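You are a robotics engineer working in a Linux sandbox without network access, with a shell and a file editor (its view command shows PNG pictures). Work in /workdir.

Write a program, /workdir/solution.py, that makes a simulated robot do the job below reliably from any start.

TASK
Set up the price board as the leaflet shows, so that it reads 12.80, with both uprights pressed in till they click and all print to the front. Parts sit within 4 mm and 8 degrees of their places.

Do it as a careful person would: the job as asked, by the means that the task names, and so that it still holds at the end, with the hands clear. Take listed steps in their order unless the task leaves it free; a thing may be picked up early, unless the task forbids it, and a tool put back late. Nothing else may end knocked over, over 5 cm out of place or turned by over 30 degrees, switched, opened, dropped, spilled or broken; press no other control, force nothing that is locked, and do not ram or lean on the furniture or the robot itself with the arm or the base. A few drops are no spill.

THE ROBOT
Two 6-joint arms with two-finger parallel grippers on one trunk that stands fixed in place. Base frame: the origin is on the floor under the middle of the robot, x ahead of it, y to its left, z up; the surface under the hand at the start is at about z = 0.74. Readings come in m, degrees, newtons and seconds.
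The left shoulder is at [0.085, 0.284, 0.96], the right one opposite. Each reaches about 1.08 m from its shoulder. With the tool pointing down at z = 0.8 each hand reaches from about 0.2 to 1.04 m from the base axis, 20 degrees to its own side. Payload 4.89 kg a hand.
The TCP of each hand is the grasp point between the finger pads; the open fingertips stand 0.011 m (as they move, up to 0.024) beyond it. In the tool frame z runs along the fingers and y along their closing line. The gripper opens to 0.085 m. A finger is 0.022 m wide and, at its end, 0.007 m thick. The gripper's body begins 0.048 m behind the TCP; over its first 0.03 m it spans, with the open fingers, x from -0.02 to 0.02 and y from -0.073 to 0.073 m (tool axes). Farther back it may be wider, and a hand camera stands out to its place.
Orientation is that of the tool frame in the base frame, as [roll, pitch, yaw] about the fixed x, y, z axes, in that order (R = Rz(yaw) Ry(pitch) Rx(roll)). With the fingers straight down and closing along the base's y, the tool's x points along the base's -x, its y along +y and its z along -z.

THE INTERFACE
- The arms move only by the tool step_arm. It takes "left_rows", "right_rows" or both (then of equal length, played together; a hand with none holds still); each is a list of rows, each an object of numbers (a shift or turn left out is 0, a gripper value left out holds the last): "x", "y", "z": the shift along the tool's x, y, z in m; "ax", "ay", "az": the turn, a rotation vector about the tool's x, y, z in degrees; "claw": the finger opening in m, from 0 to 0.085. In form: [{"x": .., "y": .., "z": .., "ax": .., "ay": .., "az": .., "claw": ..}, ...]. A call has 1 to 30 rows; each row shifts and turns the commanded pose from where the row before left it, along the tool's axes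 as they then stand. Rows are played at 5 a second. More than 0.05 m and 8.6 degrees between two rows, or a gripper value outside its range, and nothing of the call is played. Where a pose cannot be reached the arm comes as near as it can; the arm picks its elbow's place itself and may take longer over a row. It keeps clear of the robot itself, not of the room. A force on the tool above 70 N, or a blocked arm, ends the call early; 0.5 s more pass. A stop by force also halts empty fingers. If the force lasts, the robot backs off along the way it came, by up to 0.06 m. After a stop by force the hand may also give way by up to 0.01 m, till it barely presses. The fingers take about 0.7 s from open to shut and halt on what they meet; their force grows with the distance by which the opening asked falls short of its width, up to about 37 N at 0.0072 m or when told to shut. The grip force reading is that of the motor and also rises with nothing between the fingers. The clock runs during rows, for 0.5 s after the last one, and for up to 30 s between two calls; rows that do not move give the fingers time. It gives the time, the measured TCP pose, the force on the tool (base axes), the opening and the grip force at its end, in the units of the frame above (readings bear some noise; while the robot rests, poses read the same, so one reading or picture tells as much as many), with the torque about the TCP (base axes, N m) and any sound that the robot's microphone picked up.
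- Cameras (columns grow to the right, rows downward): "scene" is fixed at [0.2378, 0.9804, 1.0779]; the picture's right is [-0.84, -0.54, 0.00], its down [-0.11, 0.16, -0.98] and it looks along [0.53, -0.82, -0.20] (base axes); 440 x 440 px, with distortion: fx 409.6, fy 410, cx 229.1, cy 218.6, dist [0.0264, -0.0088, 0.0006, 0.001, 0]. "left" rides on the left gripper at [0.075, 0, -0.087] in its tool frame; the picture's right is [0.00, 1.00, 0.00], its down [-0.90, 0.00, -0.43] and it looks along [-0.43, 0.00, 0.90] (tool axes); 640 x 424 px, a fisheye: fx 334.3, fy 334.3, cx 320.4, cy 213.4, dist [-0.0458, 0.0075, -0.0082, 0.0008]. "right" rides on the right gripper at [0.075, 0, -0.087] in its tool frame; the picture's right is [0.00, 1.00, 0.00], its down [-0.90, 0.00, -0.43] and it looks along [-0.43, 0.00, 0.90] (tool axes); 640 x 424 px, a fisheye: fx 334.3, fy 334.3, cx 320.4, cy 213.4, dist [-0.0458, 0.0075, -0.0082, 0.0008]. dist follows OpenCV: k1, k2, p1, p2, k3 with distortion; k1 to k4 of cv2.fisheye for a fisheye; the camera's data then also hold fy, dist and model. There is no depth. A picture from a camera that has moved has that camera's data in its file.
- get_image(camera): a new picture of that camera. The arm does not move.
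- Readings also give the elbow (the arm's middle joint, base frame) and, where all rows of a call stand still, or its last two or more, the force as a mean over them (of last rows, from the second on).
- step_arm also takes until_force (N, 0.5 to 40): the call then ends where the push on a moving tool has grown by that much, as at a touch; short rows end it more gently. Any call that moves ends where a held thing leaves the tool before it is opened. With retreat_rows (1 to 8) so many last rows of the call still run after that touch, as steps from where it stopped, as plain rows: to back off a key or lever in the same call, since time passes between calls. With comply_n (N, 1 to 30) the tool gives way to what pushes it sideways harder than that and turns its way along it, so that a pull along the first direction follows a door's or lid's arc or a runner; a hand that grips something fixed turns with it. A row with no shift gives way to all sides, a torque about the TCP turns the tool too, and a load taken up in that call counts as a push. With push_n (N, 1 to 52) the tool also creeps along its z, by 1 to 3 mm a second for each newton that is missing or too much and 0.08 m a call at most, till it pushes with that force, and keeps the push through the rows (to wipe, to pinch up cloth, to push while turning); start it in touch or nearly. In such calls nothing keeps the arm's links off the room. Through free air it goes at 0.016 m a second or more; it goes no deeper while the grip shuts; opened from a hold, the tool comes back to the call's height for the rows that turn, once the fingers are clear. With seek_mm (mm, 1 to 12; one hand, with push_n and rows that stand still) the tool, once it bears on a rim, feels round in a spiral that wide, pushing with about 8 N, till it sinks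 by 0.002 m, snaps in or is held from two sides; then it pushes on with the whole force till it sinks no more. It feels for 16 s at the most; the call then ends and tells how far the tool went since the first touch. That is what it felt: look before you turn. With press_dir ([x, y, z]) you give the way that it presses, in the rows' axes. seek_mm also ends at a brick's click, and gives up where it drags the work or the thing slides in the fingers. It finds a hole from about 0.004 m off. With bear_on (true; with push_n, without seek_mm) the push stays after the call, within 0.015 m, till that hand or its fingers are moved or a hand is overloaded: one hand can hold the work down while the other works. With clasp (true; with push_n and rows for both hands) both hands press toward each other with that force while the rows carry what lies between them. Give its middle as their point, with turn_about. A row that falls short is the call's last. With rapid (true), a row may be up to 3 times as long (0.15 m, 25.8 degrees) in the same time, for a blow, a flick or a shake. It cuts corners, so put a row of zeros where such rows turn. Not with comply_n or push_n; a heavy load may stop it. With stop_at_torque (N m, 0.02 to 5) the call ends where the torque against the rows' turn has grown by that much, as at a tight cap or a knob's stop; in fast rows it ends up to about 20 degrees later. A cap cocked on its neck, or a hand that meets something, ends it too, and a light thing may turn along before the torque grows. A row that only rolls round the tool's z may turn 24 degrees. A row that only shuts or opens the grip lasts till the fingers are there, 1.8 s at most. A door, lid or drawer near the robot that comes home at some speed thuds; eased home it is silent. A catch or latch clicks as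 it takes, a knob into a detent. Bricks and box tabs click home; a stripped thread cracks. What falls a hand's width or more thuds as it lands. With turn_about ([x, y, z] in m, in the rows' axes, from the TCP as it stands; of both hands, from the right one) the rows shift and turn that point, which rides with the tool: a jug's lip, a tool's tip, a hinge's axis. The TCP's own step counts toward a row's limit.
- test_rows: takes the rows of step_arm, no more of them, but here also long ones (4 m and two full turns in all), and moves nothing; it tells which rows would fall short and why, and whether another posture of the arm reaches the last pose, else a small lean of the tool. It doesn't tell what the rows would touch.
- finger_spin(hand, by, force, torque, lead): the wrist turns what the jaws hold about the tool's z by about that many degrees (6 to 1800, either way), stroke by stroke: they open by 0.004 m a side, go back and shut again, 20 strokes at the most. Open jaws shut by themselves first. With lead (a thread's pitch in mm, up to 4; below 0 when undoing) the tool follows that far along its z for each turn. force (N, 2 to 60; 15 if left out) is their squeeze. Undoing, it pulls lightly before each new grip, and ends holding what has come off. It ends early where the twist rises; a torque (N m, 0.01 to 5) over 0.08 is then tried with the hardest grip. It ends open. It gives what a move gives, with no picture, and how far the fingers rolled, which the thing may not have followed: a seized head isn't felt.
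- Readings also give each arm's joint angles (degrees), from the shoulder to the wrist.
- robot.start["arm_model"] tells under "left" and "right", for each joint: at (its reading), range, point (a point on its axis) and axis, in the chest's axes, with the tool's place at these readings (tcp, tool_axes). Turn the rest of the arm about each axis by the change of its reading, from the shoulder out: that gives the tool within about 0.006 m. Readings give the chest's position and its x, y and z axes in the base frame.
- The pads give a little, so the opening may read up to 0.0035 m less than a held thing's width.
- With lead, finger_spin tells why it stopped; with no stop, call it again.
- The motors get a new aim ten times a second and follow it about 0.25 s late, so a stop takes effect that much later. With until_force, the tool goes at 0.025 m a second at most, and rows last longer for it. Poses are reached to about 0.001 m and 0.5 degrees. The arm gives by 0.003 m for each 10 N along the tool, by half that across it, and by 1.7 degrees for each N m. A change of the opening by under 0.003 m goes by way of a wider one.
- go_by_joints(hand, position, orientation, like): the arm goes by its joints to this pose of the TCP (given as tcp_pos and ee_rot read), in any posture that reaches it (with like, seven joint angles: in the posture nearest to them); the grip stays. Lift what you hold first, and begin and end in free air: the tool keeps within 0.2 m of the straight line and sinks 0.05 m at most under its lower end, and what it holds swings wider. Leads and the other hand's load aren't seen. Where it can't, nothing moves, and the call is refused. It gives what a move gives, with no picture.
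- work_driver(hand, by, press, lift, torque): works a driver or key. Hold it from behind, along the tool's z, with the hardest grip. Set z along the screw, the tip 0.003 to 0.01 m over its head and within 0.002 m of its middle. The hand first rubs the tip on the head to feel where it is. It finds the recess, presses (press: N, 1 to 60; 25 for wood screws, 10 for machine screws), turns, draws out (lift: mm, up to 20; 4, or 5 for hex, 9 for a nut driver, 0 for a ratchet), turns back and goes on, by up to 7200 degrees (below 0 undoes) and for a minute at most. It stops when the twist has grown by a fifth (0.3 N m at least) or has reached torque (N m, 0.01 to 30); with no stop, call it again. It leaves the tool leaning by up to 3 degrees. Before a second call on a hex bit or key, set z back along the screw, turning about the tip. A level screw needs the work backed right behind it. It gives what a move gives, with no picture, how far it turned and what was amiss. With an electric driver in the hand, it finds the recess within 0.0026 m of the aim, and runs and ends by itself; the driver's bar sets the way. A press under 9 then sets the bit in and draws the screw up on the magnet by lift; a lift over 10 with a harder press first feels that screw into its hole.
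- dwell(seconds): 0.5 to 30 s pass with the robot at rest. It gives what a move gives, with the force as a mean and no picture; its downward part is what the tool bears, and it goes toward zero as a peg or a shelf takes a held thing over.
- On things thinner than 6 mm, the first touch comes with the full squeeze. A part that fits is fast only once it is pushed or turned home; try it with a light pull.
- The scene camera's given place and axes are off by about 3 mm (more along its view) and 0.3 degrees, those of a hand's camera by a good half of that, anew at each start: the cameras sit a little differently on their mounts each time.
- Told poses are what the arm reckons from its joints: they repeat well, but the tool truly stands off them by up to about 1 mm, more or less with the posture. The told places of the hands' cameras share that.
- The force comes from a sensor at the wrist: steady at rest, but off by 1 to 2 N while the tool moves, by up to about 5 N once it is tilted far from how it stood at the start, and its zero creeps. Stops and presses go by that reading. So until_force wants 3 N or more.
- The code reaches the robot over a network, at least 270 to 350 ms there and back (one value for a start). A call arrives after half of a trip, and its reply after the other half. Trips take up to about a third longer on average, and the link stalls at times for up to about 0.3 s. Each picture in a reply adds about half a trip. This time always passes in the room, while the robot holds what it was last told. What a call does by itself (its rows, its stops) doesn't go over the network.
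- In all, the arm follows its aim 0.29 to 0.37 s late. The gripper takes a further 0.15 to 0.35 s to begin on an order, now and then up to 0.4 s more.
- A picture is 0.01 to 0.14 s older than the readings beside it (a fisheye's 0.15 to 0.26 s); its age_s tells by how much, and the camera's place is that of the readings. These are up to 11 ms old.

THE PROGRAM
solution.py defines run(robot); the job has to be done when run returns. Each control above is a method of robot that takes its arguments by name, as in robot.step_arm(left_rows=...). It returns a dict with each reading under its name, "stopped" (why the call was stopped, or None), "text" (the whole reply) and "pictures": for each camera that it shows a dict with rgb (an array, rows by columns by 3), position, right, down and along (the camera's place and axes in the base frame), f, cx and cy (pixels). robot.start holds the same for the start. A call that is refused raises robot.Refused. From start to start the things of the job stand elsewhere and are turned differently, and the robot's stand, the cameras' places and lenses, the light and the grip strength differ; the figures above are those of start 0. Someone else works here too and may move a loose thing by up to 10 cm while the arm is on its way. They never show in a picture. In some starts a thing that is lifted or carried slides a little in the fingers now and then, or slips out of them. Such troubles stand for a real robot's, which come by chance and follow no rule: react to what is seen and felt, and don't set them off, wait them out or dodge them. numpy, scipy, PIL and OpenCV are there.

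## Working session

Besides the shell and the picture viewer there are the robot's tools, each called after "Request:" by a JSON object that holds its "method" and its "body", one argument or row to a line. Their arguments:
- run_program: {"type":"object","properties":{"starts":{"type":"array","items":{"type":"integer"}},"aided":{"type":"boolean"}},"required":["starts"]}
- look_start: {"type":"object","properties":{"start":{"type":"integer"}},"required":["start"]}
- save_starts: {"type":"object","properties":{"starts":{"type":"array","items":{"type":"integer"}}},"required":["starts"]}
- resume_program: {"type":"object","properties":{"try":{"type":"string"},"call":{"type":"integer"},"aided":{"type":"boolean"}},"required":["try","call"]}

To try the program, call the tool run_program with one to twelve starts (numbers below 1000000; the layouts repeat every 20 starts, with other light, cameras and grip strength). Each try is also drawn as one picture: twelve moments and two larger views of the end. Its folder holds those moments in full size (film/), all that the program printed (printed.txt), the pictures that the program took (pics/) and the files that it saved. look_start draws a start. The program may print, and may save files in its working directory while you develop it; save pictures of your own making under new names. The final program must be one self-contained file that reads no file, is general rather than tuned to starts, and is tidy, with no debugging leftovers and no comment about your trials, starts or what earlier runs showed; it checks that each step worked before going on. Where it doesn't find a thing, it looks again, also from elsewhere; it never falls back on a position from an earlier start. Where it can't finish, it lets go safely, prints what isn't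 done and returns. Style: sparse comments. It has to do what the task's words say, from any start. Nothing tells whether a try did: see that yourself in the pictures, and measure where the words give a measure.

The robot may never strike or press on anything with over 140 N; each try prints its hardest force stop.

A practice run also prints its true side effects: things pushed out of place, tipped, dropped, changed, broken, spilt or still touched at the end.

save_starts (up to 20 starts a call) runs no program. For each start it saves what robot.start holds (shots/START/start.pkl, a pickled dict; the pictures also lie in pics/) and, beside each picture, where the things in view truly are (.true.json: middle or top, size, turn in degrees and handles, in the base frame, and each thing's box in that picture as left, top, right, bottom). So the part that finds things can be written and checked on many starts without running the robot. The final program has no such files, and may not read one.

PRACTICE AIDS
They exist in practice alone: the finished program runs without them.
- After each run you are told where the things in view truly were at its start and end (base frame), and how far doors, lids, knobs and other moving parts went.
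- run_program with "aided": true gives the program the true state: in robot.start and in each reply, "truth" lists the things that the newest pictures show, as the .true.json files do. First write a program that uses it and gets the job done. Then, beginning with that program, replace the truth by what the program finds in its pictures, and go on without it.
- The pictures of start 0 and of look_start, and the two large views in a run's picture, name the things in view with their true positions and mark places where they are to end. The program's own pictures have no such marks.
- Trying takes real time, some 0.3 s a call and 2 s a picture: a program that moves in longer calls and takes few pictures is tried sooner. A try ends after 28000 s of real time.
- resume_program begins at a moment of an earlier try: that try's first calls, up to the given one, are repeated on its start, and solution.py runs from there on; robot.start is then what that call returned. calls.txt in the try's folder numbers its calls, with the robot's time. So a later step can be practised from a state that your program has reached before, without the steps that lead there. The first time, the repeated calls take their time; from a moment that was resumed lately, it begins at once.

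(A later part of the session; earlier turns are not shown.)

```bash
cd /workdir && cat src/f_table.py src/g_base.py src/h_find.py
```

```text
# ---------------------------------------------------------------- the table and what stands on it

FACING = -90.0
ALL_YAWS, RACK_YAWS = np.arange(0, 360, 3.0), np.arange(FACING - 40, FACING + 41, 2.0)
ON_TABLE = (5, 5, 0.3, 0.05, 0.05, 2)
CAMERA_PLAY = (0.7, 0.15)
WRIST_RADIUS = 0.062
RAIL_HOME = (0, -108, 8)


class Thing:
    """Something whose pose is kept relative to what carries it: a rack, the base, a hand, or None."""

    def __init__(self, name, shape, carrier=None, offset=None):
        self.name, self.shape, self.carrier, self.offset = name, shape, carrier, offset
        self.lost = self.fallen = False
        self.marks = list(MARKS.get(shape, ()))
        self.sightings = None
        self.surveyed = None

    @property
    def pose(self):
        return self.offset if self.carrier is None else self.carrier.pose @ self.offset

    @pose.setter
    def pose(self, pose):
        self.offset = pose if self.carrier is None else inv(self.carrier.pose) @ pose

    def pass_to(self, carrier):
        pose, self.carrier = self.pose, carrier
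        self.pose = pose

    def credit(self, body, views):
        """How well a body that was fitted to these views stands for this part; 0 if it doesn't."""
        printed = self.shape not in MARKS and self.sightings is None
        scores = [likeness(mark, view, body.pose) for mark in self.marks * printed for view in views]
        shown = max((score for score in scores if score is not None), default=0.4)
        sure = body.match >= 0.42 and shown > 0.3 and body.seen >= (6 if shown > 0.6 else 15)
        return body.seen * body.match * (0.5 + shown) * sure


class Table:
    """Where things are, as last seen, and how to get about between them."""

    def __init__(self, rig):
        self.rig = rig
        self.z = 0.74
        self.edge = None
        self.doubts = []
        self.rng = np.random.default_rng(0)
        self.base, self.rail = Thing('base', BASE), Thing('top rail', RAIL)
        self.figure_rack, self.frame_rack = Thing('figure rack', FIGURE_RACK), Thing('frame rack', FRAME_RACK)
        self.tiles = [Thing('figure tile', TILE, self.figure_rack, at(*place, 10)) for place in RACK_PLACES[:6]]
        self.star = Thing('star', STAR, self.figure_rack, at(*RACK_PLACES[7], 10))
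        self.unit = Thing('unit tile', UNIT, self.figure_rack, at(*RACK_PLACES[8], 10))
        self.uprights = [Thing('upright', UPRIGHT, self.frame_rack, at(x, 107, 10)) for x in (-50, 50)]
        self.name_panel = Thing('name panel', NAME_PANEL, self.frame_rack, at(0, 30, 8))
        self.offer_panel = Thing('offer panel', OFFER_PANEL, self.frame_rack, at(0, -45, 8))
        self.things = [self.base, self.figure_rack, self.frame_rack, self.rail, self.star, self.unit, self.name_panel,
                       self.offer_panel] + self.tiles + self.uprights
        self.patterns = {self.base: (BASE_PATTERN, ALL_YAWS, 0.5), self.rail: (RAIL_PATTERN, ALL_YAWS[:60], 0.5),
                         self.frame_rack: (FRAME_RACK_PATTERN, RACK_YAWS, 0.4),
                         self.figure_rack: (FIGURE_RACK_PATTERN, RACK_YAWS, 0.3)}

    def on(self, carrier):
        return [t for t in self.things if t.carrier is carrier]

    def known(self):
        return [t for t in self.things
                if not t.lost and t.offset is not None and getattr(t.carrier, 'offset', True) is not None]

    def solids(self, but=()):
        return [(t.pose, t.shape) for t in self.known() if t not in but]

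    def middle(self):
        """The spot between the racks where the board is built."""
        y = (self.figure_rack.pose[1, 3] + self.frame_rack.pose[1, 3]) / 2
        return np.array([max(self.edge + 0.15, 0.66), y, self.z])

    def holds(self, points):
        """Which points are over the part of the table that the hands can work on."""
        return (points[..., 0] > self.edge - 0.01) & (points[..., 0] < 1.2) & (np.abs(points[..., 1] - self.middle()[1]) < 0.62)

    def survey(self):
        rig = self.rig
        views = [rig.look(hand, rig.robot.start['pictures'][hand.name]) for hand in rig.hands]
        for eye_x, aim_x, eye_y, aim_y in ((0.42, 0.76, 0.3, 0.25), (0.66, 1.05, 0.2, 0.12), (0.52, 0.7, 0.2, 0.0),
                                           (0.64, 1.0, 0.45, 0.5)):
            goals = {hand: rig.viewpoint(hand, (eye_x, hand.side * eye_y, 1.16), (aim_x, hand.side * aim_y, self.z))
                     for hand in rig.hands}
            rig.move({hand: [shift(z=max(1.04 - hand.aim[2, 3], 0)) @ hand.aim, goal] for hand, goal in goals.items()})
            views += [rig.look(hand) for hand in rig.hands]
            if len(views) >= 6 and all(self.find(t, views) for t in (self.base, self.frame_rack, self.figure_rack)):
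                self.edge = self.find_edge(views)
                if self.find(self.rail, views):
                    return
        raise Trouble('not every part was found')

    def find_edge(self, views):
        """The x of the table's front edge, between the racks."""
        racks = np.array([self.figure_rack.pose[:3, 3], self.frame_rack.pose[:3, 3]])
        sure = racks[:, 0].min() - 0.14
        xs, ys = np.arange(sure - 0.2, sure + 0.03, 0.002), racks[:, 1].mean() + np.linspace(-0.25, 0.25, 26)
        pale = colour_at(views, self.z, 'pale', np.stack(np.meshgrid(xs, ys, [self.z], indexing='ij'), -1)[:, :, 0])
        share = (pale > 0.5).mean(1)
        rise = share[8:] - share[:-8]
        if rise.max() < 0.3:
            return sure
        return min(sure, xs[4:-4][rise > 0.9 * rise.max()].max())

    def laden(self, thing):
        """A rack's shape with the parts that stand in it."""
        shape = Shape().add(thing.shape, (0, 0, 0))
        for part in self.on(thing) if thing is not self.base else ():
            shape.add(part.shape, part.offset[:3, 3] / MM)
        return shape

    def measure(self, views, bodies, camera_play=CAMERA_PLAY, rounds=3):
        """Fits the bodies of a {thing: body} dict; whatever else is known may hide them. Nothing is stored."""
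        racks = (self.figure_rack, self.frame_rack)
        rest = [(t.pose, t.shape) for t in self.known()
                if t not in bodies and not (t.carrier in racks and t.carrier in bodies)]
        views = [copy.copy(view) for view in views]
        for view in views:
            view.screens = view.screens + rest
        fit(views, list(bodies.values()), camera_play if len(views) > 1 else (0, 0), rounds)
        return views

    def steady_base(self):
        """The base for a fit in which little of it shows: held near where it was last seen from above."""
        return Body(BASE, self.base.surveyed, (0.8, 0.8, 0.3, 0.1, 0.1, 0.3), reach=4)

    def floor(self, thing, pose):
        on_rack = thing is self.rail and np.all(np.abs(apply(inv(self.frame_rack.pose), pose[:3, 3])[:2]) < 0.14)
        return self.z + RAIL_HOME[2] * MM * on_rack

    def find(self, thing, views, near=None):
        """Searches the pictures for something that lies on the table."""
        pattern, yaws, least = self.patterns[thing]
        best, found = 0.0, None
        for score, pose in search(views, self.z, pattern, yaws, near, count=4 if thing is self.rail else 1):
            stray = thing is self.rail and (pose[0, 3] < self.edge
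                                            or BASE.distance(apply(inv(self.base.pose), pose[:3, 3])) < 0.005)
            if score > 0.3 * least and not stray:
                pose[2, 3] = self.floor(thing, pose)
                body = Body(self.laden(thing), pose, ON_TABLE, reach=10)
                self.measure(views, {thing: body})
                if body.match > (0.38 if score > least else 0.62) and score + body.match > best:
                    best, found = score + body.match, body.pose
        if found is not None:
            thing.pose = thing.surveyed = found
        return found is not None

    def confirm(self, thing, views):
        """Refines the pose of something that lies on the table, if it is still where it was."""
        body = Body(self.laden(thing), thing.pose, ON_TABLE, inv(thing.pose) @ shift(*apply(thing.pose, thing.shape.middle)))
        self.measure(views, {thing: body})
        if body.match > 0.55 and body.seen >= 15:
            thing.pose = thing.surveyed = body.pose
            return True
        return False

    def overlook(self, hand, point, bearings=(0,), height=0.36):
        """A picture of this point from above, or None if the hand can't get there."""
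        for back, bearing in itertools.product((0.18, 0.3, 0.42), bearings):
            eye = point + turn(z=bearing)[:3, :3] @ (-back, 0, height)
            if self.visit(hand, self.rig.viewpoint(hand, eye, point, bearing)):
                return self.rig.look(hand)
        return None

    def locate(self, thing, hand):
        """Looks for the thing round where it was last seen, then from other sides and farther off."""
        views = []
        for bearing, height in ((0, 0.36), (-35, 0.36), (35, 0.36), (0, 0.46)):
            views += filter(None, [self.overlook(hand, thing.pose[:3, 3], (bearing, 0), height)])
            if views and self.find(thing, views, thing.pose[:3, 3] if len(views) < 3 else None):
                return
        raise Trouble(f'the {thing.name} was not found again')

    def room(self, hand, pose, width=None, but=(), arms=True, sagging=False):
        """How far the gripper, its load and the wrist are from the table, the things and the other arm."""
        load, other = self.on(hand), self.rig.other(hand)
        moving = [(pose, gripper_shape(max(hand.width, hand.claw) if width is None else width))]
        moving += [(pose @ t.offset, t.shape) for t in load if t not in but]
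        moving += [(shift(z=-sag(pose, T, shape)) @ T, shape) for T, shape in moving[1:] if sagging]
        solids = self.solids(but=load + list(but)) + self.doubts + [(self.figure_rack.pose, LEAFLET_ZONE)]
        solids += [(other.pose, gripper_shape(other.width))] * arms
        points, wrist = np.vstack([apply(T, shape.skin) for T, shape in moving]), hand.wrist(pose)
        gaps = [points[:, 2].min() - self.z] + [gap(*a, *b) for a in moving for b in solids]
        from_wrist = [wrist[:, 2].min() - self.z] + [shape.distance(apply(inv(T), wrist)).min() for T, shape in solids]
        if arms:
            other_wrist = other.wrist(other.pose)
            from_wrist += [cdist(points, other_wrist).min(), cdist(wrist, other_wrist).min() - WRIST_RADIUS - 0.02]
        return min(min(gaps), min(from_wrist) - WRIST_RADIUS)

    def passable(self, hand, poses, need, **options):
        """Whether the hand gets along these poses with this much room."""
        start = (poses[0] is hand.aim or hand.reaches(poses[0])) and self.room(hand, poses[0], **options) >= need
        way = start and hand.follow(poses, 0.03)
        return bool(way) and all(self.room(hand, T, **options) >= need for T in way)

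    def route(self, hand, goal):
        """The lowest clear way to the goal: up, across and down, else a detour. None if there is none."""
        if not hand.reaches(goal) or self.room(hand, goal) < 0.001:
            return None
        tight = min(0.008, self.room(hand, hand.aim), self.room(hand, goal)) - 0.002
        low = min(hand.aim[2, 3], goal[2, 3])
        heights = np.arange(low, max(low + 0.1, 1.26), 0.04)
        for ample, lean, height, flip in lattice((True, False), (0, 0.8), heights, (False, True)):
            first, last = (shift(*max(height - T[2, 3], 0) * np.array([-lean * (T[0, 3] > 0.85), 0, 1])) @ T
                           for T in (hand.aim, goal))
            across = [first] + [shift(*(first[:3, 3] + last[:3, 3]) / 2) @ DOWN] * flip + [last]
            legs = [hand.follow(poses, 0.035) for poses in ([hand.aim, first], across, [last, goal])]
            wide = 0.028 if ample else 0.012
            if all(legs) and all(self.room(hand, T, sagging=ample) >= wide for T in across + legs[1]) \
                    and all(self.room(hand, T) >= tight for T in legs[0] + legs[2]):
                return across + [goal]
        return self.detour(hand, goal)

    def detour(self, hand, goal):
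        """Grows random clear ways from the hand and from the goal till two of them can be joined."""
        trees = [[([T], self.room(hand, T))] for T in (hand.aim, goal)]
        for lap in range(400):
            tree, others = trees[lap % 2], trees[1 - lap % 2]
            way, room = tree[-1 - min(int(self.rng.exponential(3)), len(tree) - 1)]
            size = self.rng.choice((0.15, 0.4, 1))
            step = shift(*size * self.rng.normal((-0.02, 0, 0.04), 0.06)) @ way[-1]
            step = step @ twist(size * self.rng.normal((0, 0, -0.03, 0, 0, 0), (0, 0, 0.02, 0.25, 0.25, 0.6)))
            roomy = min(self.room(hand, step), 0.02) if hand.reaches(step) else -1
            if roomy < min(room, 0.015) or step[2, 3] > 1.3 or not self.passable(hand, [way[-1], step], min(room, 0.015) - 0.002):
                continue
            tree.append((way + [step], roomy))
            rest, room = min(others, key=lambda other: np.dot(apart(step, other[0][-1]), (1, 0.003)) - 10 * min(other[1], 0.02))
            if min(room, roomy) > 0.012 and self.passable(hand, [step, rest[-1]], 0.012):
                return ((rest + [step] + way[::-1]) if lap % 2 else (way + [step] + rest[::-1]))[1:]
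        return None

    def drive(self, hand, way):
        """Tells whether the hand got to the end of the way. It backs off if it was stopped."""
        if not way:
            return False
        if self.rig.go(hand, *way) or apart(hand.pose, way[-1])[0] > 0.012:
            self.rig.go(hand, at(z=50) @ hand.aim)
            return False
        return True

    def visit(self, hand, goal):
        """Takes the hand to the goal if it can get there; the other hand makes way if it is empty."""
        other = self.rig.other(hand)
        if not hand.reaches(goal) or self.room(hand, goal, arms=False) < 0.001:
            return False
        way = self.route(hand, goal)
        if not way and not other.holds and not self.parked(other) and self.drive(other, self.route(other, self.parking(other))):
            way = self.route(hand, goal)
        return self.drive(hand, way)

    def travel(self, hand, goal, claw=None):
        if claw is not None:
            hand.claw = claw
        if not self.visit(hand, goal):
            raise Trouble(f'no clear way for the {hand.name} hand')

    def arrange(self, goals):
        """Takes both hands, open, to these poses; the one whose way is clear goes first."""
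        for hand in sorted(goals, key=lambda hand: self.route(hand, goals[hand]) is None):
            self.travel(hand, goals[hand], OPEN)

    def parking(self, hand):
        return shift(0.5, self.middle()[1] + 0.42 * hand.side, 1.1) @ DOWN

    def parked(self, hand):
        return apart(hand.aim, self.parking(hand))[0] < 0.02

    def park(self, hand):
        if not self.parked(hand):
            self.travel(hand, self.parking(hand))


# ---------------------------------------------------------------- bringing the base to the front, facing the robot

BASE_HALF = (0.135, 0.065)


def floor_gap(places, obstacles):
    """For the base at each (x, y, yaw), its distance from the nearest of the (pose, half sizes) rectangles."""
    def outline(half):
        return np.array(frame_points(*half) + lattice(*zip(half, np.negative(half)))) @ [1, 1j]

    def distance(z, half):
        over = np.stack([np.abs(z.real), np.abs(z.imag)], -1) - half
        return (np.linalg.norm(np.maximum(over, 0), axis=-1) + np.minimum(over.max(-1), 0)).min(-1)

    places = np.asarray(places, float)
    middle, spin = places[..., :1] + 1j * places[..., 1:2], np.exp(1j * places[..., 2:] * DEG)
    least = np.full(places.shape[:-1], np.inf)
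    for T, half in obstacles:
        other, other_spin = T[0, 3] + 1j * T[1, 3], np.exp(1j * yaw_of(T) * DEG)
        least = np.minimum(least, distance((middle + spin * outline(BASE_HALF) - other) / other_spin, half))
        least = np.minimum(least, distance((other + other_spin * outline(half) - middle) / spin, BASE_HALF))
    return least


class BaseMover:
    """The base is too heavy to lift by one hand, so it is dragged, and turned with the open fingers astride its strip."""

    def __init__(self, table):
        self.table, self.rig, self.base = table, table.rig, table.base
        self.x = table.middle()[0]

    def obstacles(self, rail=True):
        t = self.table
        return [(t.figure_rack.pose, (0.11, 0.14)), (t.frame_rack.pose, (0.14, 0.145))] \
            + [(t.rail.pose, (0.128, 0.012))] * rail

    def places(self, xs, yaw):
        ys = np.arange(self.table.frame_rack.pose[1, 3], self.table.figure_rack.pose[1, 3], 0.01)
        return np.array(list(itertools.product(xs, ys, [yaw])))

    def stand(self):
        places = self.places([self.x], FACING)
        gaps = floor_gap(places, self.obstacles(rail=False))
        return places[gaps.argmax()], gaps.max()

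    def in_place(self):
        (x, y, _), gap = self.stand()
        now = flat(self.base.pose)
        return abs(wrap(now[2] - FACING)) < 6 and -0.02 < now[0] - x < 0.025 and abs(now[1] - y) < 0.03 \
            and floor_gap(now, self.obstacles()) > min(gap - 0.01, 0.018)

    def plan(self, rail=True):
        """The next move's target (x, y, yaw), and the least clearance on the whole way to the stand."""
        now, (stand, _), obstacles = flat(self.base.pose), self.stand(), self.obstacles(rail)

        def cost(gaps):
            return 20 * np.maximum(0.022 - gaps, 0) + 100 * np.maximum(0.008 - gaps, 0)

        def slide(A, B):
            A, B = np.broadcast_arrays(A, B)
            gaps = floor_gap(np.linspace(A, B, 9), obstacles)
            slack = np.maximum(0.022 - gaps[0], 0) * np.linspace(1, 0, 9).reshape((9,) + (1,) * (A.ndim - 1))
            return (gaps + slack).min(0), np.linalg.norm((B - A)[..., :2], axis=-1)

        goal, swing, least = np.r_[stand[:2], now[2]], wrap(FACING - now[2]), np.inf
        if abs(swing) >= 6:
            spots = np.vstack([now, self.places(np.arange(self.table.edge + 0.085, 0.8, 0.02), now[2])])
            spots = spots[spots[:, 0] < 0.8]
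            swings = [s for s in (swing, swing - 360, swing + 360) if abs(s) < 210]
            gaps = np.array([floor_gap(np.linspace(spots, spots + (0, 0, s), 19), obstacles).min(0) for s in swings])
            ways = [np.linalg.norm(spots[:, :2] - p[:2], axis=1) for p in (now, stand)]
            costs = cost(gaps) + ways[0] + ways[1] + 0.12 * (ways[0] > 0) + 0.05 * (ways[1] > 0.015)
            k, i = np.unravel_index(costs.argmin(), costs.shape)
            goal, least = spots[i], gaps[k, i]
            least = min(least, slide(np.r_[goal[:2], FACING], stand)[0])
            if ways[0][i] == 0:
                return now + (0, 0, swings[k]), least
        vias = np.vstack([goal, self.places(np.arange(self.x, max(now[0], self.x) + 0.03, 0.03), now[2])[::2]])
        (gap_1, way_1), (gap_2, way_2) = slide(now, vias), slide(vias, goal)
        gaps = np.minimum(gap_1, gap_2)
        i = np.argmin(cost(gaps) + way_1 + way_2 + 0.05 * (way_2 > 0) + 9 * (way_1 < 0.008))
        return vias[i], min(least, gaps[i])

    def rail_in_the_way(self):
        return self.plan()[1] < min(self.plan(rail=False)[1], 0.02) - 0.004 \
            or floor_gap(self.stand()[0], self.obstacles()) < min(self.stand()[1], 0.02) - 0.004

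    def drag_grips(self, goal):
        """(cost, tool pose in the base's frame, width) of holds on the strip and on the sockets."""
        way = apply(inv(self.base.pose), np.r_[goal[:2], self.table.z])[:2]
        way /= np.linalg.norm(way)
        holds = [(x, STRIP_Y, 0, 0.018) for x in (0, -50, 50, -105, 105)]
        holds += [(x, SOCKET_Y, yaw, width) for x in (-SOCKET_X, SOCKET_X) for yaw, width in ((0, 0.03), (90, 0.036))]
        for (x, y, yaw, width), flip, tilt in itertools.product(holds, (0, 180), (0, -15, 15, -30, 30, -42, 42)):
            tips = at(x, y, PLATE_TOP + 2.5 + 11 * abs(np.sin(tilt * DEG))) @ turn(z=yaw + flip) @ DOWN @ turn(y=tilt)
            lever = abs(x * way[1] - y * way[0])
            yield lever / 40 + (x * way[0] + y * way[1] < -60) + abs(tilt) / 40, tips @ shift(z=-tip_depth(width)), width + 0.024

    def fork_grips(self, goal):
        side = np.sign(goal[2] - yaw_of(self.base.pose))
        for flip in (0, 180):
            yield 0, at(0, STRIP_Y, 27.5) @ turn(z=flip - 90 - 33 * side) @ DOWN, OPEN

    def choose(self, grips, goal):
        """The best hand and grip that can take the base to the goal, with the tool's poses on the way."""
        now = flat(self.base.pose)
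        count = 2 + int(max(np.linalg.norm(goal[:2] - now[:2]) / 0.02, abs(goal[2] - now[2]) / 5))
        path = [planar(*place, self.table.z) for place in np.linspace(now, goal, count)]
        options = [(cost + 0.2 * (self.base.pose @ grip)[0, 0] - hand.side * (self.base.pose @ grip)[1, 3], hand, grip, claw)
                   for (cost, grip, claw), hand in itertools.product(grips, self.rig.hands)]
        for _, hand, grip, claw in sorted(options, key=lambda option: option[0]):
            poses = [shift(z=0.05) @ path[0] @ grip] + [T @ grip for T in path]
            way = hand.reaches(poses[0]) and hand.follow(poses + [shift(z=0.05) @ poses[-1]], 0.12)
            if way and all(self.table.room(hand, T, claw, but=[self.base], arms=False) > 0.002 for T in way[::2]):
                return hand, grip, claw, path
        return None

    def step(self):
        """One drag or turn."""
        table, rig, base = self.table, self.rig, self.base
        now, goal = flat(base.pose), self.plan()[0]
        turning = abs(goal[2] - now[2]) > 1
        for share in (1, 0.6, 0.3):
            part = now + (goal - now) * share + (0, 0, np.sign(goal[2] - now[2]) * 8 * turning)
            choice = self.choose(list((self.fork_grips if turning else self.drag_grips)(part)), part)
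            if choice:
                break
        else:
            raise Trouble('the base is out of reach')
        hand, grip, claw, path = choice
        table.park(rig.other(hand))
        planned = base.pose
        table.travel(hand, shift(z=0.05) @ planned @ grip, claw)
        if not table.confirm(base, [rig.look(hand)]):
            table.locate(base, hand)
        off, twisted = apart(planned, base.pose)
        if off > 0.008 or twisted > 3 or apart(hand.aim, shift(z=0.05) @ planned @ grip)[0] > 0.01:
            return
        path = [T @ inv(planned) @ base.pose for T in path]
        rig.go(hand, shift(z=0.03) @ base.pose @ grip)
        if not rig.go(hand, base.pose @ grip, until_force=6):
            if not turning:
                rig.grip(hand, 0.0)
            rig.play({hand: [T @ grip for T in path[1:] + path[-1:] * 2]})
            if turning:
                rig.go(hand, hand.aim @ turn(z=5 * np.sign(goal[2] - now[2])))
            else:
                rig.grip(hand, claw)
            base.pose = planar(*flat(hand.pose @ inv(grip)), table.z) @ turn(z=-2 * np.sign(goal[2] - now[2]) * turning)
        rig.go(hand, shift(z=0.05) @ hand.aim)
        if not table.confirm(base, [rig.look(hand)]):
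            table.locate(base, hand)


# ---------------------------------------------------------------- finding a part that has fallen

class Finder:
    """Takes pictures of the table before a part is lifted, and finds the part by what has changed in them."""

    def __init__(self, table):
        self.table, self.rig = table, table.rig
        self.before, self.vacated = [], None

    def tour(self):
        views, middle = [], self.table.middle()
        for eye, aim, yaw in (((0.1, 0.38), (0.1, 0.1), -90), ((-0.22, 0.18), (0.08, 0.14), 0)):
            self.table.arrange({hand: self.rig.viewpoint(hand, middle + (eye[0], eye[1] * hand.side, 0.44),
                                                         middle + (aim[0], aim[1] * hand.side, 0), yaw * hand.side)
                                for hand in self.rig.hands})
            views += [self.rig.look(hand) for hand in self.rig.hands]
        return views

    def remember(self, part):
        table = self.table
        self.before = self.tour()
        for thing in (table.base, table.figure_rack, table.frame_rack, table.rail):
            if thing.carrier is None and not thing.fallen and not table.confirm(thing, self.before):
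                if not table.find(thing, self.before):
                    table.locate(thing, self.rig.left if thing is table.figure_rack else self.rig.right)
        self.vacated = part.pose, part.shape

    def close_views(self, pose, shape):
        """Three pictures of the shape at this pose, from near and from different sides."""
        table, views, sides = self.table, [], []
        target, points = apply(pose, shape.middle), apply(pose, shape.skin[::len(shape.skin) // 30]) + 0.004 * UP
        hands = sorted(self.rig.hands, key=lambda hand: hand.side * (table.middle()[1] - target[1]))
        stances = lattice((0.22, 0.3, 0.37), hands, (55, 75)) + lattice((0.25, 0.35, 0.45), hands, (40, 27))
        for least, (distance, hand, rise), bearing in lattice((0.7, 0.35), stances, (0, -80, 80, -40, 40, -60, 60, -125, 125)):
            bearing *= hand.side
            side = turn(y=rise, z=bearing)[:3, 0]
            eye = target - distance * side
            hidden = np.any([solid.hides(apply(inv(T), eye), apply(inv(T), points)) for T, solid in table.solids()], axis=0)
            if hidden.mean() > 1 - least or any(side @ other > 0.93 for other in sides):
                continue
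            goals = [self.rig.viewpoint(hand, eye, target, yaw) for yaw in (np.clip(bearing, -90, 90), 0)]
            if any(table.room(hand, goal, arms=False) > 0.012 and table.visit(hand, goal) for goal in goals):
                views.append(self.rig.look(hand))
                sides.append(side)
                if len(views) == 3:
                    break
        return views

    def rough_poses(self, part, views, likely):
        """The region score, and groups of poses near which the part may be, the most telling first."""
        table, shape, rng = self.table, part.shape, self.table.rng
        probes = [Probe(view, table.solids()) for view in views]
        changes = [change_map(probe, before, table.z, self.vacated) for probe, before in zip(probes, self.before)]
        region, above = region_scorer(probes, changes, shape), support_scorer([], shape, table.z)
        groups = [np.array(poses) for poses in (likely[:1], likely[1:]) if poses]
        for _ in range(3):
            rest, starts = region_scorer(probes, changes, shape), fallen_poses(probes, changes, shape, table.z, table.holds, rng)
            if len(starts):
                poses = climb(lambda P: rest(P) + 0.002 * above(P), starts, 8, shape.middle, 60)[1]
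                spots = carry(poses, shape.middle[None])[:, 0]
                groups.append(poses[np.linalg.norm(spots - spots[0], axis=1) < 0.05])
                changes = [change - np.maximum(change, 0) * covered(probe.view, poses[0], shape) for probe, change in zip(probes, changes)]
        edges, found = edge_scorer(probes, shape), []
        for group in groups:
            starts = np.vstack([group, scatter(np.repeat(group, 600 // len(group), axis=0), 3, shape.middle, rng)])
            scores, poses = climb(lambda P: edges(P) + 10 * region(P) + 0.3 * above(P).clip(-1, 0), starts, 2.5, shape.middle, 15, 8)
            if table.holds(apply(poses[0], shape.middle)):
                found.append((scores[0], np.vstack([poses, group])))
        return region, [group for _, group in sorted(found, key=lambda item: -item[0])]

    def pin_down(self, part, views, region, poses):
        """The body that best suits the near pictures, starting from these poses."""
        table, shape = self.table, part.shape
        near = [solid for solid in table.solids() if gap(poses[0], shape, *solid) < FAR]
        edges, support = edge_scorer([Probe(view, table.solids()) for view in views], shape), support_scorer(near, shape, table.z)
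        starts = np.vstack([poses, scatter(np.repeat(poses, 1500 // len(poses), axis=0), 4, shape.middle, np.random.default_rng(0))])
        poses = climb(lambda P: edges(P) + 10 * region(P) + 1.5 * support(P), starts, 2.5, shape.middle, 30, 12)[1]
        body = Body(shape, poses[0], (2, 2, 2, 2, 2, 2), shift(*shape.middle), reach=4)
        return body, table.measure(views, {part: body})

    def seek(self, part, likely=()):
        """Finds the part. Near where it stood, or near one of the likely poses, it is taken to be turned as there."""
        table, shape = self.table, part.shape
        likely = [self.vacated[0], *likely]
        table.doubts = [(pose, shape) for pose in likely]
        region, groups = self.rough_poses(part, self.tour(), likely)
        results = []
        for group in groups:
            table.doubts = [(pose, shape) for pose in likely + [group[0]]]
            views = self.close_views(group[0], shape)
            if len(views) > 1:
                results.append(self.pin_down(part, views, region, group))
                if results[-1][0].match > 0.75 and results[-1][0].seen > 30:
                    break
        body, views = max(results, key=lambda result: result[0].match * min(result[0].seen, 30), default=(None, None))
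        if not body or body.match < 0.6 or body.seen < 20:
            raise Trouble(f'the {part.name} fell and was not found again')
        part.pose, part.lost, part.fallen, table.doubts = body.pose, False, True, []
        part.sightings = [(view, body.pose) for view in views]
        for pose, way in lattice(likely, turnings(shape)):
            if np.all(np.less(apart(body.pose @ way, pose), (0.035, 12))):
                part.pose, part.sightings = body.pose @ way, None
```

```bash
cd /workdir && cat src/i_hold.py
```

```text
# ---------------------------------------------------------------- taking parts up and passing them between the hands

STANDOFF = 65
HANDOVER_COST = 4


@dataclasses.dataclass
class Grip:
    """The tool's pose in a part's frame. `feels`: the fingertips end at the far face and feel for what is under it."""
    pose: np.ndarray
    width: float
    cost: float
    feels: bool


@functools.lru_cache(None)
def grips(shape):
    """All the ways to pinch one of the shape's boxes."""
    found, axes = [], np.eye(3)
    pad = np.array(lattice(np.linspace(-10, 10, 11), np.linspace(-35, -1, 18))) * MM
    for box, (a, u, v), side, tilt in lattice(shape.boxes, itertools.permutations(range(3)), (1, -1), (0, -15, 15, -30, 30, -48, 48)):
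        size, middle = box[1] - box[0], box.mean(0)
        if size[a] > 0.076:
            continue
        along = side * axes[v] * np.cos(tilt * DEG) + axes[u] * np.sin(tilt * DEG)
        frame = np.c_[np.cross(axes[a], along), axes[a], along]
        points, corner = pad @ frame[:, ::2].T, 0.011 * abs(np.sin(tilt * DEG))
        depths = {0.031 + corner / 2, 0.024, 0.018, 0.011, min(size[v] - 0.5 * MM, 0.018)}
        for depth, offset in lattice(sorted(depths), np.array((0, -12, 12, -24, 24, -45, 45, -80, 80)) * MM):
            tip = side * axes[v] * (depth - corner - size[v] / 2)
            inside = np.abs(tip + points)[:, v] < size[v] / 2
            if abs(offset) > max(size[u] / 2 - 0.006, 0) or not inside.any():
                continue
            tip[u] = offset - points[inside, u].mean()
            touch = np.all(np.abs(tip + points) <= size / 2, axis=1)
            pose = shift(*middle + tip - along * tip_depth(size[a]))
            pose[:3, :3] = frame
            if touch.any() and points[touch].dot(along).max() > -0.02 \
                    and gripper_shape(size[a] + 0.006).nearest(apply(inv(pose), shape.skin)) > 0.002:
                lever = np.linalg.norm(middle + tip + points[touch].mean(0) - shape.middle)
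                cost = size[a] / 0.03 + lever / 0.025 + (lever / 0.07) ** 2 + 3 * (1 - np.sqrt(touch.mean())) + abs(tilt) / 90
                found += [Grip(pose @ turn(z=flip), size[a], cost, abs(depth - size[v]) < 0.002) for flip in (0, 180)]
    if shape is STAR:
        spins = [at(z=56) @ turn(y=k * 360 / 14) @ at(z=-56) for k in (-2, -1, 1, 2)]
        found += [dataclasses.replace(grip, pose=spin @ grip.pose) for grip in found for spin in spins
                  if grip.width > 0.06 and abs(grip.pose[1, 2]) > 0.6]
    return found


def strain(hand, tools):
    """How awkward these poses of the tool are for this arm: least when it points down, its camera outward or back."""
    x, z = tools[..., :3, 0], tools[..., :3, 2]
    return 3 * (1 + z[..., 2]) + 2 * np.maximum(hand.side * z[..., 1], 0) + 2 * np.maximum(-z[..., 0], 0) \
        + 0.8 * np.abs(z[..., 1]) + 0.3 * (1 + x[..., 0]) ** 2 - 0.1 * hand.side * x[..., 1]


def compatible(first, second):
    """Whether two hands can hold a part with these grips, and come and go."""
    shapes = [gripper_shape(min(grip.width + 0.014, OPEN)) for grip in (first, second)]
    return all(gap(first.pose @ at(z=-a), shapes[0], second.pose @ at(z=-b), shapes[1]) > 0.003
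               for a, b in ((0, 0), (0, 20), (20, 0), (0, 45), (45, 0)))


class Handler:
    def __init__(self, table, finder):
        self.table, self.rig, self.finder = table, table.rig, finder

    def holder(self, part):
        return part.carrier if part.carrier in self.rig.hands else None

    def hold_on(self, part):
        return Grip(inv(part.offset), part.carrier.holds, 0, False)

    def lose(self, part):
        """After a slip: the part's place is unknown, and the hands go up."""
        part.pass_to(None)
        part.lost = True
        for hand in self.rig.hands:
            hand.holds = 0.0
        self.rig.move({hand: [at(z=50) @ hand.aim] for hand in self.rig.hands})

    def opening(self, hand, part, grip, pose):
        """The finger opening with which the hand can get to this grip and lift the part; None if it can't."""
        tool = pose @ grip.pose @ at(z=-1.5 * grip.feels)
        path = [tool, tool @ at(z=-STANDOFF), tool, at(z=45) @ tool]
        for width in np.minimum(grip.width + np.array((0.022, 0.012, 0.007)), OPEN):
            if self.table.passable(hand, path, 0.0015, width=width, but=[part], arms=False):
                return width
        return None

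    def likely_grips(self, part, pose):
        """The (hand, grip) pairs that are in reach and seem free if the part lies at this pose."""
        table, options = self.table, np.array(grips(part.shape))
        tools = pose @ np.array([grip.pose for grip in options])
        reached = np.array([hand.reaches(tools) & (tools[:, 2, 2] < -0.3) for hand in self.rig.hands])
        solids = [solid for solid in table.solids(but=[part]) if gap(pose, part.shape, *solid) < FAR]
        for width in {grip.width for grip in options}:
            some = reached.any(0) & [grip.width == width for grip in options]
            corners = np.vstack([lattice(*box.T) for box in gripper_shape(min(width + 0.007, OPEN)).boxes])
            points = carry(tools[some] @ at(z=-1.5), corners)
            rooms = [points[..., 2] - table.z] + [shape.distance(apply(inv(T), points)) for T, shape in solids]
            reached[:, some] &= np.min(rooms, axis=(0, 2)) > 0.001
        return [(hand, grip) for hand, good in zip(self.rig.hands, reached) for grip in options[good]]

    def choices(self, part, merit):
        """(hand, grip, opening) to take the part with, the best first; `merit(hand, grip)` gives (cost, check) for its use."""
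        options = []
        for hand, grip in self.likely_grips(part, part.pose):
            tool = part.pose @ grip.pose
            cost = grip.cost + strain(hand, tool) + 4 * max(hand.side * (self.table.middle()[1] - tool[1, 3]), 0)
            extra, check = merit(hand, grip)
            options.append((cost + HANDOVER_COST, hand, grip, None))
            if extra < HANDOVER_COST:
                options.append((cost + extra, hand, grip, check))
        for _, hand, grip, check in sorted(options, key=lambda option: option[0]):
            opening = self.opening(hand, part, grip, part.pose)
            if opening and (check is None or check()):
                yield hand, grip, opening

    def slides(self, part):
        """Clear shifts of a lying part: first the short ones after which it can be gripped, then the longest."""
        table, shape, options = self.table, part.shape, []
        solids, middle = table.solids(but=[part]), apply(part.pose, shape.middle)

        def clear(move):
            pose = shift(*move) @ at(z=1.5) @ part.pose
            return table.holds(middle + move - (0.06, 0, 0)) and all(gap(pose, shape, *solid) > 0 for solid in solids)

        for bearing in yaw_of(table.base.pose) + np.arange(0, 360, 22.5):
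            moves = list(itertools.takewhile(clear, np.outer(np.arange(0.015, 0.17, 0.015), turn(z=bearing)[:3, 0])))
            for move in moves[::-3]:
                pose, length = shift(*move) @ part.pose, np.linalg.norm(move)
                likely = self.likely_grips(part, pose)
                tried = [likely[i] for i in table.rng.permutation(len(likely))[:8]]
                free = sum(bool(self.opening(hand, part, grip, pose)) for hand, grip in tried)
                worth = np.log(1 + min(free * len(likely) / len(tried), 40)) + 3 - 8 * length if free else 8 * length
                options.append((worth - 40 * max(middle[0] + move[0] - 0.9, 0) + 0.3 * table.rng.random(), move))
        return [move for _, move in sorted(options, key=lambda option: -option[0])]

    def presses(self, part, move):
        """(hand, tool pose) pairs that put the shut fingertips on the part's top: at its middle, then nearer its leading end."""
        table, shape = self.table, part.shape
        way, middle = move / np.linalg.norm(move), apply(part.pose, shape.middle)
        lead = ((apply(part.pose, shape.skin) - middle) @ way).max() - 0.014
        hands = sorted(self.rig.hands, key=lambda hand: hand.side * (table.middle()[1] - middle[1]))
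        tips = np.array(lattice((-0.011, 0.011), (-0.007, 0.007), [tip_depth(0)]))
        for ahead in (0, lead)[:1 + (lead > 0.01)]:
            column = middle + ahead * way + np.outer(np.arange(0.06, -0.06, -MM), UP)
            for top in column[shape.distance(apply(inv(part.pose), column)) < 0][:1]:
                for lean, hand, bearing, roll in lattice((0, 20, 35, 48), hands, (0, -40, 40, -80, 80), (0, 180, 90, -90)):
                    tool = turn(y=-lean, z=bearing) @ DOWN @ turn(z=roll)
                    corners = apply(tool, tips)
                    yield hand, shift(*top - corners[corners[:, 2] < corners[:, 2].min() + MM].mean(0)) @ tool

    def nudge(self, part):
        """Slides a part that can't be gripped where it lies, with the shut fingertips pressed on its top."""
        table, rig = self.table, self.rig
        for move, hand, tool in ((move, *press) for move in self.slides(part)[:8] for press in self.presses(part, move)):
            path = [at(z=3) @ tool, at(z=35) @ tool, at(z=3) @ tool, shift(*move) @ at(z=3) @ tool, shift(*move) @ at(z=35) @ tool]
            if table.passable(hand, path, 0.0015, width=0.0, but=[part], arms=False):
                hand.claw = 0.0
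                if table.visit(hand, path[1]):
                    break
        else:
            raise Trouble(f'the {part.name} lies where it cannot be gripped')
        if rig.go(hand, at(z=-8) @ tool, step=0.004, until_force=6):
            rig.go(hand, shift(*move) @ hand.aim, step=0.006)
        rig.go(hand, at(z=35) @ hand.aim)
        part.pass_to(None)
        part.lost = True

    def close_on(self, hand, part, grip):
        """From the standoff: goes in and grips. Backs off again and tells False if that fails."""
        rig, opening = self.rig, hand.claw
        tool = part.pose @ grip.pose
        rig.go(hand, tool @ at(z=5 - STANDOFF) @ hand.lag(), settle=1)
        growth = (tip_depth(grip.width) - tip_depth(opening)) / MM
        goal = tool @ at(z=(growth + 4) * grip.feels)
        touched = rig.go(hand, goal @ hand.lag(), step=0.005, until_force=7)
        if not touched or (inv(tool) @ hand.pose)[2, 3] > -0.004:
            if grip.feels or touched:
                rig.go(hand, hand.aim @ at(z=-growth - 0.2), settle=1)
            rig.grip(hand, 0.0)
            if abs(hand.width - grip.width) < max(0.0025, 0.1 * grip.width) and hand.width > 0.0015:
                return True
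            rig.grip(hand, opening)
        rig.go(hand, hand.aim @ at(z=-STANDOFF), step=0.02)
        return False

    def take(self, part, merit, prepare=None):
        """One try at taking the part from where it stands or lies."""
        table, rig = self.table, self.rig
        planned, source = part.pose, part.carrier or part
        for hand, grip, opening in itertools.islice(self.choices(part, merit), 6):
            if part.fallen or not (prepare and prepare(hand, grip)):
                table.park(rig.other(hand))
            hand.claw = opening
            if table.visit(hand, planned @ grip.pose @ at(z=-STANDOFF)):
                break
        else:
            return self.nudge(part)
        if not table.confirm(source, [rig.look(hand)]) and not part.fallen:
            table.locate(source, hand)
        if apart(planned, part.pose)[0] > 0.008:
            return
        if apart(hand.aim, part.pose @ grip.pose)[0] > 0.08:
            table.travel(hand, part.pose @ grip.pose @ at(z=-STANDOFF), opening)
        if self.close_on(hand, part, grip):
            part.carrier, part.offset, hand.holds = hand, inv(grip.pose), hand.width
            for _ in range(4):
                if rig.go(hand, at(z=42) @ hand.aim, step=0.012) or table.room(hand, hand.aim, arms=False) > 0.004:
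                    break
        else:
            part.pass_to(None)
            part.lost = True

    def release(self, part, carrier):
        hand = part.carrier
        part.pass_to(carrier)
        claw, hand.holds = min(hand.holds + 0.014, OPEN), 0.0
        self.rig.grip(hand, claw)
        self.rig.go(hand, hand.aim @ at(z=-STANDOFF), step=0.015)

    def lay(self, part, pose):
        """Lowers the held part at this pose till it touches, and lets go."""
        hand = part.carrier
        self.table.travel(hand, at(z=50) @ pose @ inv(part.offset))
        self.rig.go(hand, at(z=-60) @ hand.aim, step=0.005, until_force=6)
        self.release(part, None)

    def measure_part(self, part, views, poses=(), others=(), trust=1.1):
        """Fits the part from these poses, or as held and perhaps slid, with the other things' bodies.
        Stores the poses and gives the views if it was made out."""
        play, pivot, results = (2,) * 6, np.eye(4), []
        if self.holder(part):
            play, pivot = (3, 1, 3, 0.7, 3, 0.7), inv(part.offset)
            probes = [Probe(view, self.table.solids(but=[part])) for view in views]
            poses = [part.pose, slide_search(probes, part.shape, part.pose, pivot)]
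        for pose in poses:
            bodies = {thing: copy.copy(body) for thing, body in dict(others).items()}
            bodies[part] = Body(part.shape, pose, play, pivot, reach=6)
            fitted = self.table.measure(views, bodies)
            results.append((part.credit(bodies[part], fitted) * (1 if results else trust), bodies, fitted))
        credit, bodies, fitted = max(results, key=lambda result: result[0])
        if not credit or any(body.match < 0.42 for body in bodies.values()):
            return None
        for thing, body in bodies.items():
            thing.pose = body.pose
        return fitted

    def meet(self, part, visits):
        """Holds the part out and brings the other hand near it. A visit is (cost, pose in the part's frame, opening).
        Returns the index of the one that was made."""
        table, rig, giver = self.table, self.rig, part.carrier
        taker, held = rig.other(giver), inv(part.offset)
        costs, poses, openings = map(np.array, zip(*visits))
        index = table.rng.integers(len(visits), size=100000)
        spots = table.rng.uniform((-0.1, -0.25, 0.12), (0.22, 0.25, 0.45), (len(index), 3))
        places = random_turns(len(index), table.rng)
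        places[:, :3, 3] = table.middle() + spots
        places = places @ shift(*-part.shape.middle)
        gives, takes = places @ held, places @ poses[index]
        costs = costs[index] + strain(giver, gives) + strain(taker, takes) + np.abs(spots - (0.14, 0, 0)) @ (4, 3, 6)
        order = np.argsort(np.where(giver.reaches(gives) & taker.reaches(takes), costs, np.inf))
        table.park(taker)
        for k in order[:600]:
            if table.passable(giver, [gives[k], gives[k] @ at(z=-STANDOFF)], 0.03):
                with giver.supposing(gives[k]):
                    path, taker.claw = [takes[k], takes[k] @ at(z=-STANDOFF)], openings[index[k]]
                    way = table.passable(taker, path, 0.002, width=taker.claw, but=[part]) and table.route(taker, path[1])
                if way and table.drive(giver, table.route(giver, gives[k])) and table.drive(taker, way):
                    return index[k]
                table.park(taker)
        raise Trouble(f'the hands cannot meet with the {part.name}')

    def sight_held(self, part):
        """Measures the part that is held out, with both cameras."""
        views = self.measure_part(part, [self.rig.look(hand) for hand in self.rig.hands])
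        if views and part.sightings is not None:
            part.sightings += [(view, part.pose) for view in views]

    def recognise(self, part):
        """Settles which way a part is turned if its sightings tell. Else gives the turnings to be looked at."""
        if part.sightings is None:
            return []
        ways = turnings(part.shape)
        scores = [[likeness(mark, view, pose @ way) for mark in part.marks for view, pose in part.sightings] for way in ways]
        best = np.array([max((s for s in row if s is not None), default=-1) for row in scores])
        if best.max() > max(0.62 - 0.01 * len(part.sightings), np.sort(best)[-2] + 0.15):
            part.offset, part.sightings = part.offset @ ways[best.argmax()], None
            return []
        known = np.array([sum(s is not None for s in row) for row in scores]) - 5 * np.maximum(best, 0)
        return [way for way, share in zip(ways, known) if share < known.min() + 0.5 or share == 0]

    def inspect(self, part):
        """Shows the held part to the other hand's camera till it is known which way it is turned."""
        table, viewer, held = self.table, self.rig.other(part.carrier), self.hold_on(part)
        for lap in range(5):
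            ways = self.recognise(part)
            if not ways:
                return
            visits = []
            for way, mark, lean, bearing in lattice(ways, part.marks, (20, 45), np.arange(0, 360, 45) + 20 * lap):
                points, normal = apply(way, mark.points[::7]), way[:3, :3] @ mark.normal
                frame = shift(*points.mean(0)) @ twist(np.r_[0, 0, 0, Rotation.align_vectors([-normal], [UP])[0].as_rotvec()])
                camera = frame @ turn(z=bearing) @ turn(x=lean) @ shift(z=-0.15)
                hidden = gripper_shape(held.width).hides(apply(inv(held.pose), camera[:3, 3]), apply(inv(held.pose), points))
                if hidden.mean() < 0.35:
                    visits += [(lean / 30 + 4 * hidden.mean() + 2 * table.rng.random() * bool(lap),
                                camera @ turn(z=roll) @ inv(viewer.mount), OPEN) for roll in (0, 90, 180, 270)]
            self.meet(part, visits)
            self.sight_held(part)
        if self.recognise(part):
            raise Trouble(f'it cannot be seen which way the {part.name} is turned')

    def hand_over(self, part, merit):
        """Passes the part to the other hand: into a grip that serves, else into one from which that can be had."""
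        rig, giver, held = self.rig, part.carrier, self.hold_on(part)
        taker = rig.other(giver)

        def serving(hand):
            options = sorted(((*merit(hand, grip), grip) for grip in grips(part.shape)), key=lambda o: o[0] + o[2].cost)
            return ((cost + grip.cost, grip) for cost, check, grip in options if cost < HANDOVER_COST and check())

        offers = list(itertools.islice(((cost, grip) for cost, grip in serving(taker) if compatible(held, grip)), 16))
        if not offers:
            goals = [grip for _, grip in itertools.islice(serving(giver), 8)]
            offers = ((grip.cost, grip) for grip in sorted(grips(part.shape), key=lambda grip: grip.cost)
                      if compatible(held, grip) and any(compatible(grip, goal) for goal in goals))
            offers = list(itertools.islice(offers, 30))
        grip = offers[self.meet(part, [(cost, grip.pose, min(grip.width + 0.016, OPEN)) for cost, grip in offers])][1]
        planned = part.pose
        self.sight_held(part)
        if apart(planned, part.pose)[0] > 0.003 and not compatible(self.hold_on(part), grip):
            return
        if self.close_on(taker, part, grip):
            claw, giver.holds = min(giver.holds + 0.012, OPEN), 0.0
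            part.carrier, part.offset, taker.holds = taker, inv(grip.pose), taker.width
            rig.grip(giver, claw)
            rig.go(giver, giver.aim @ at(z=-STANDOFF), step=0.015)
```

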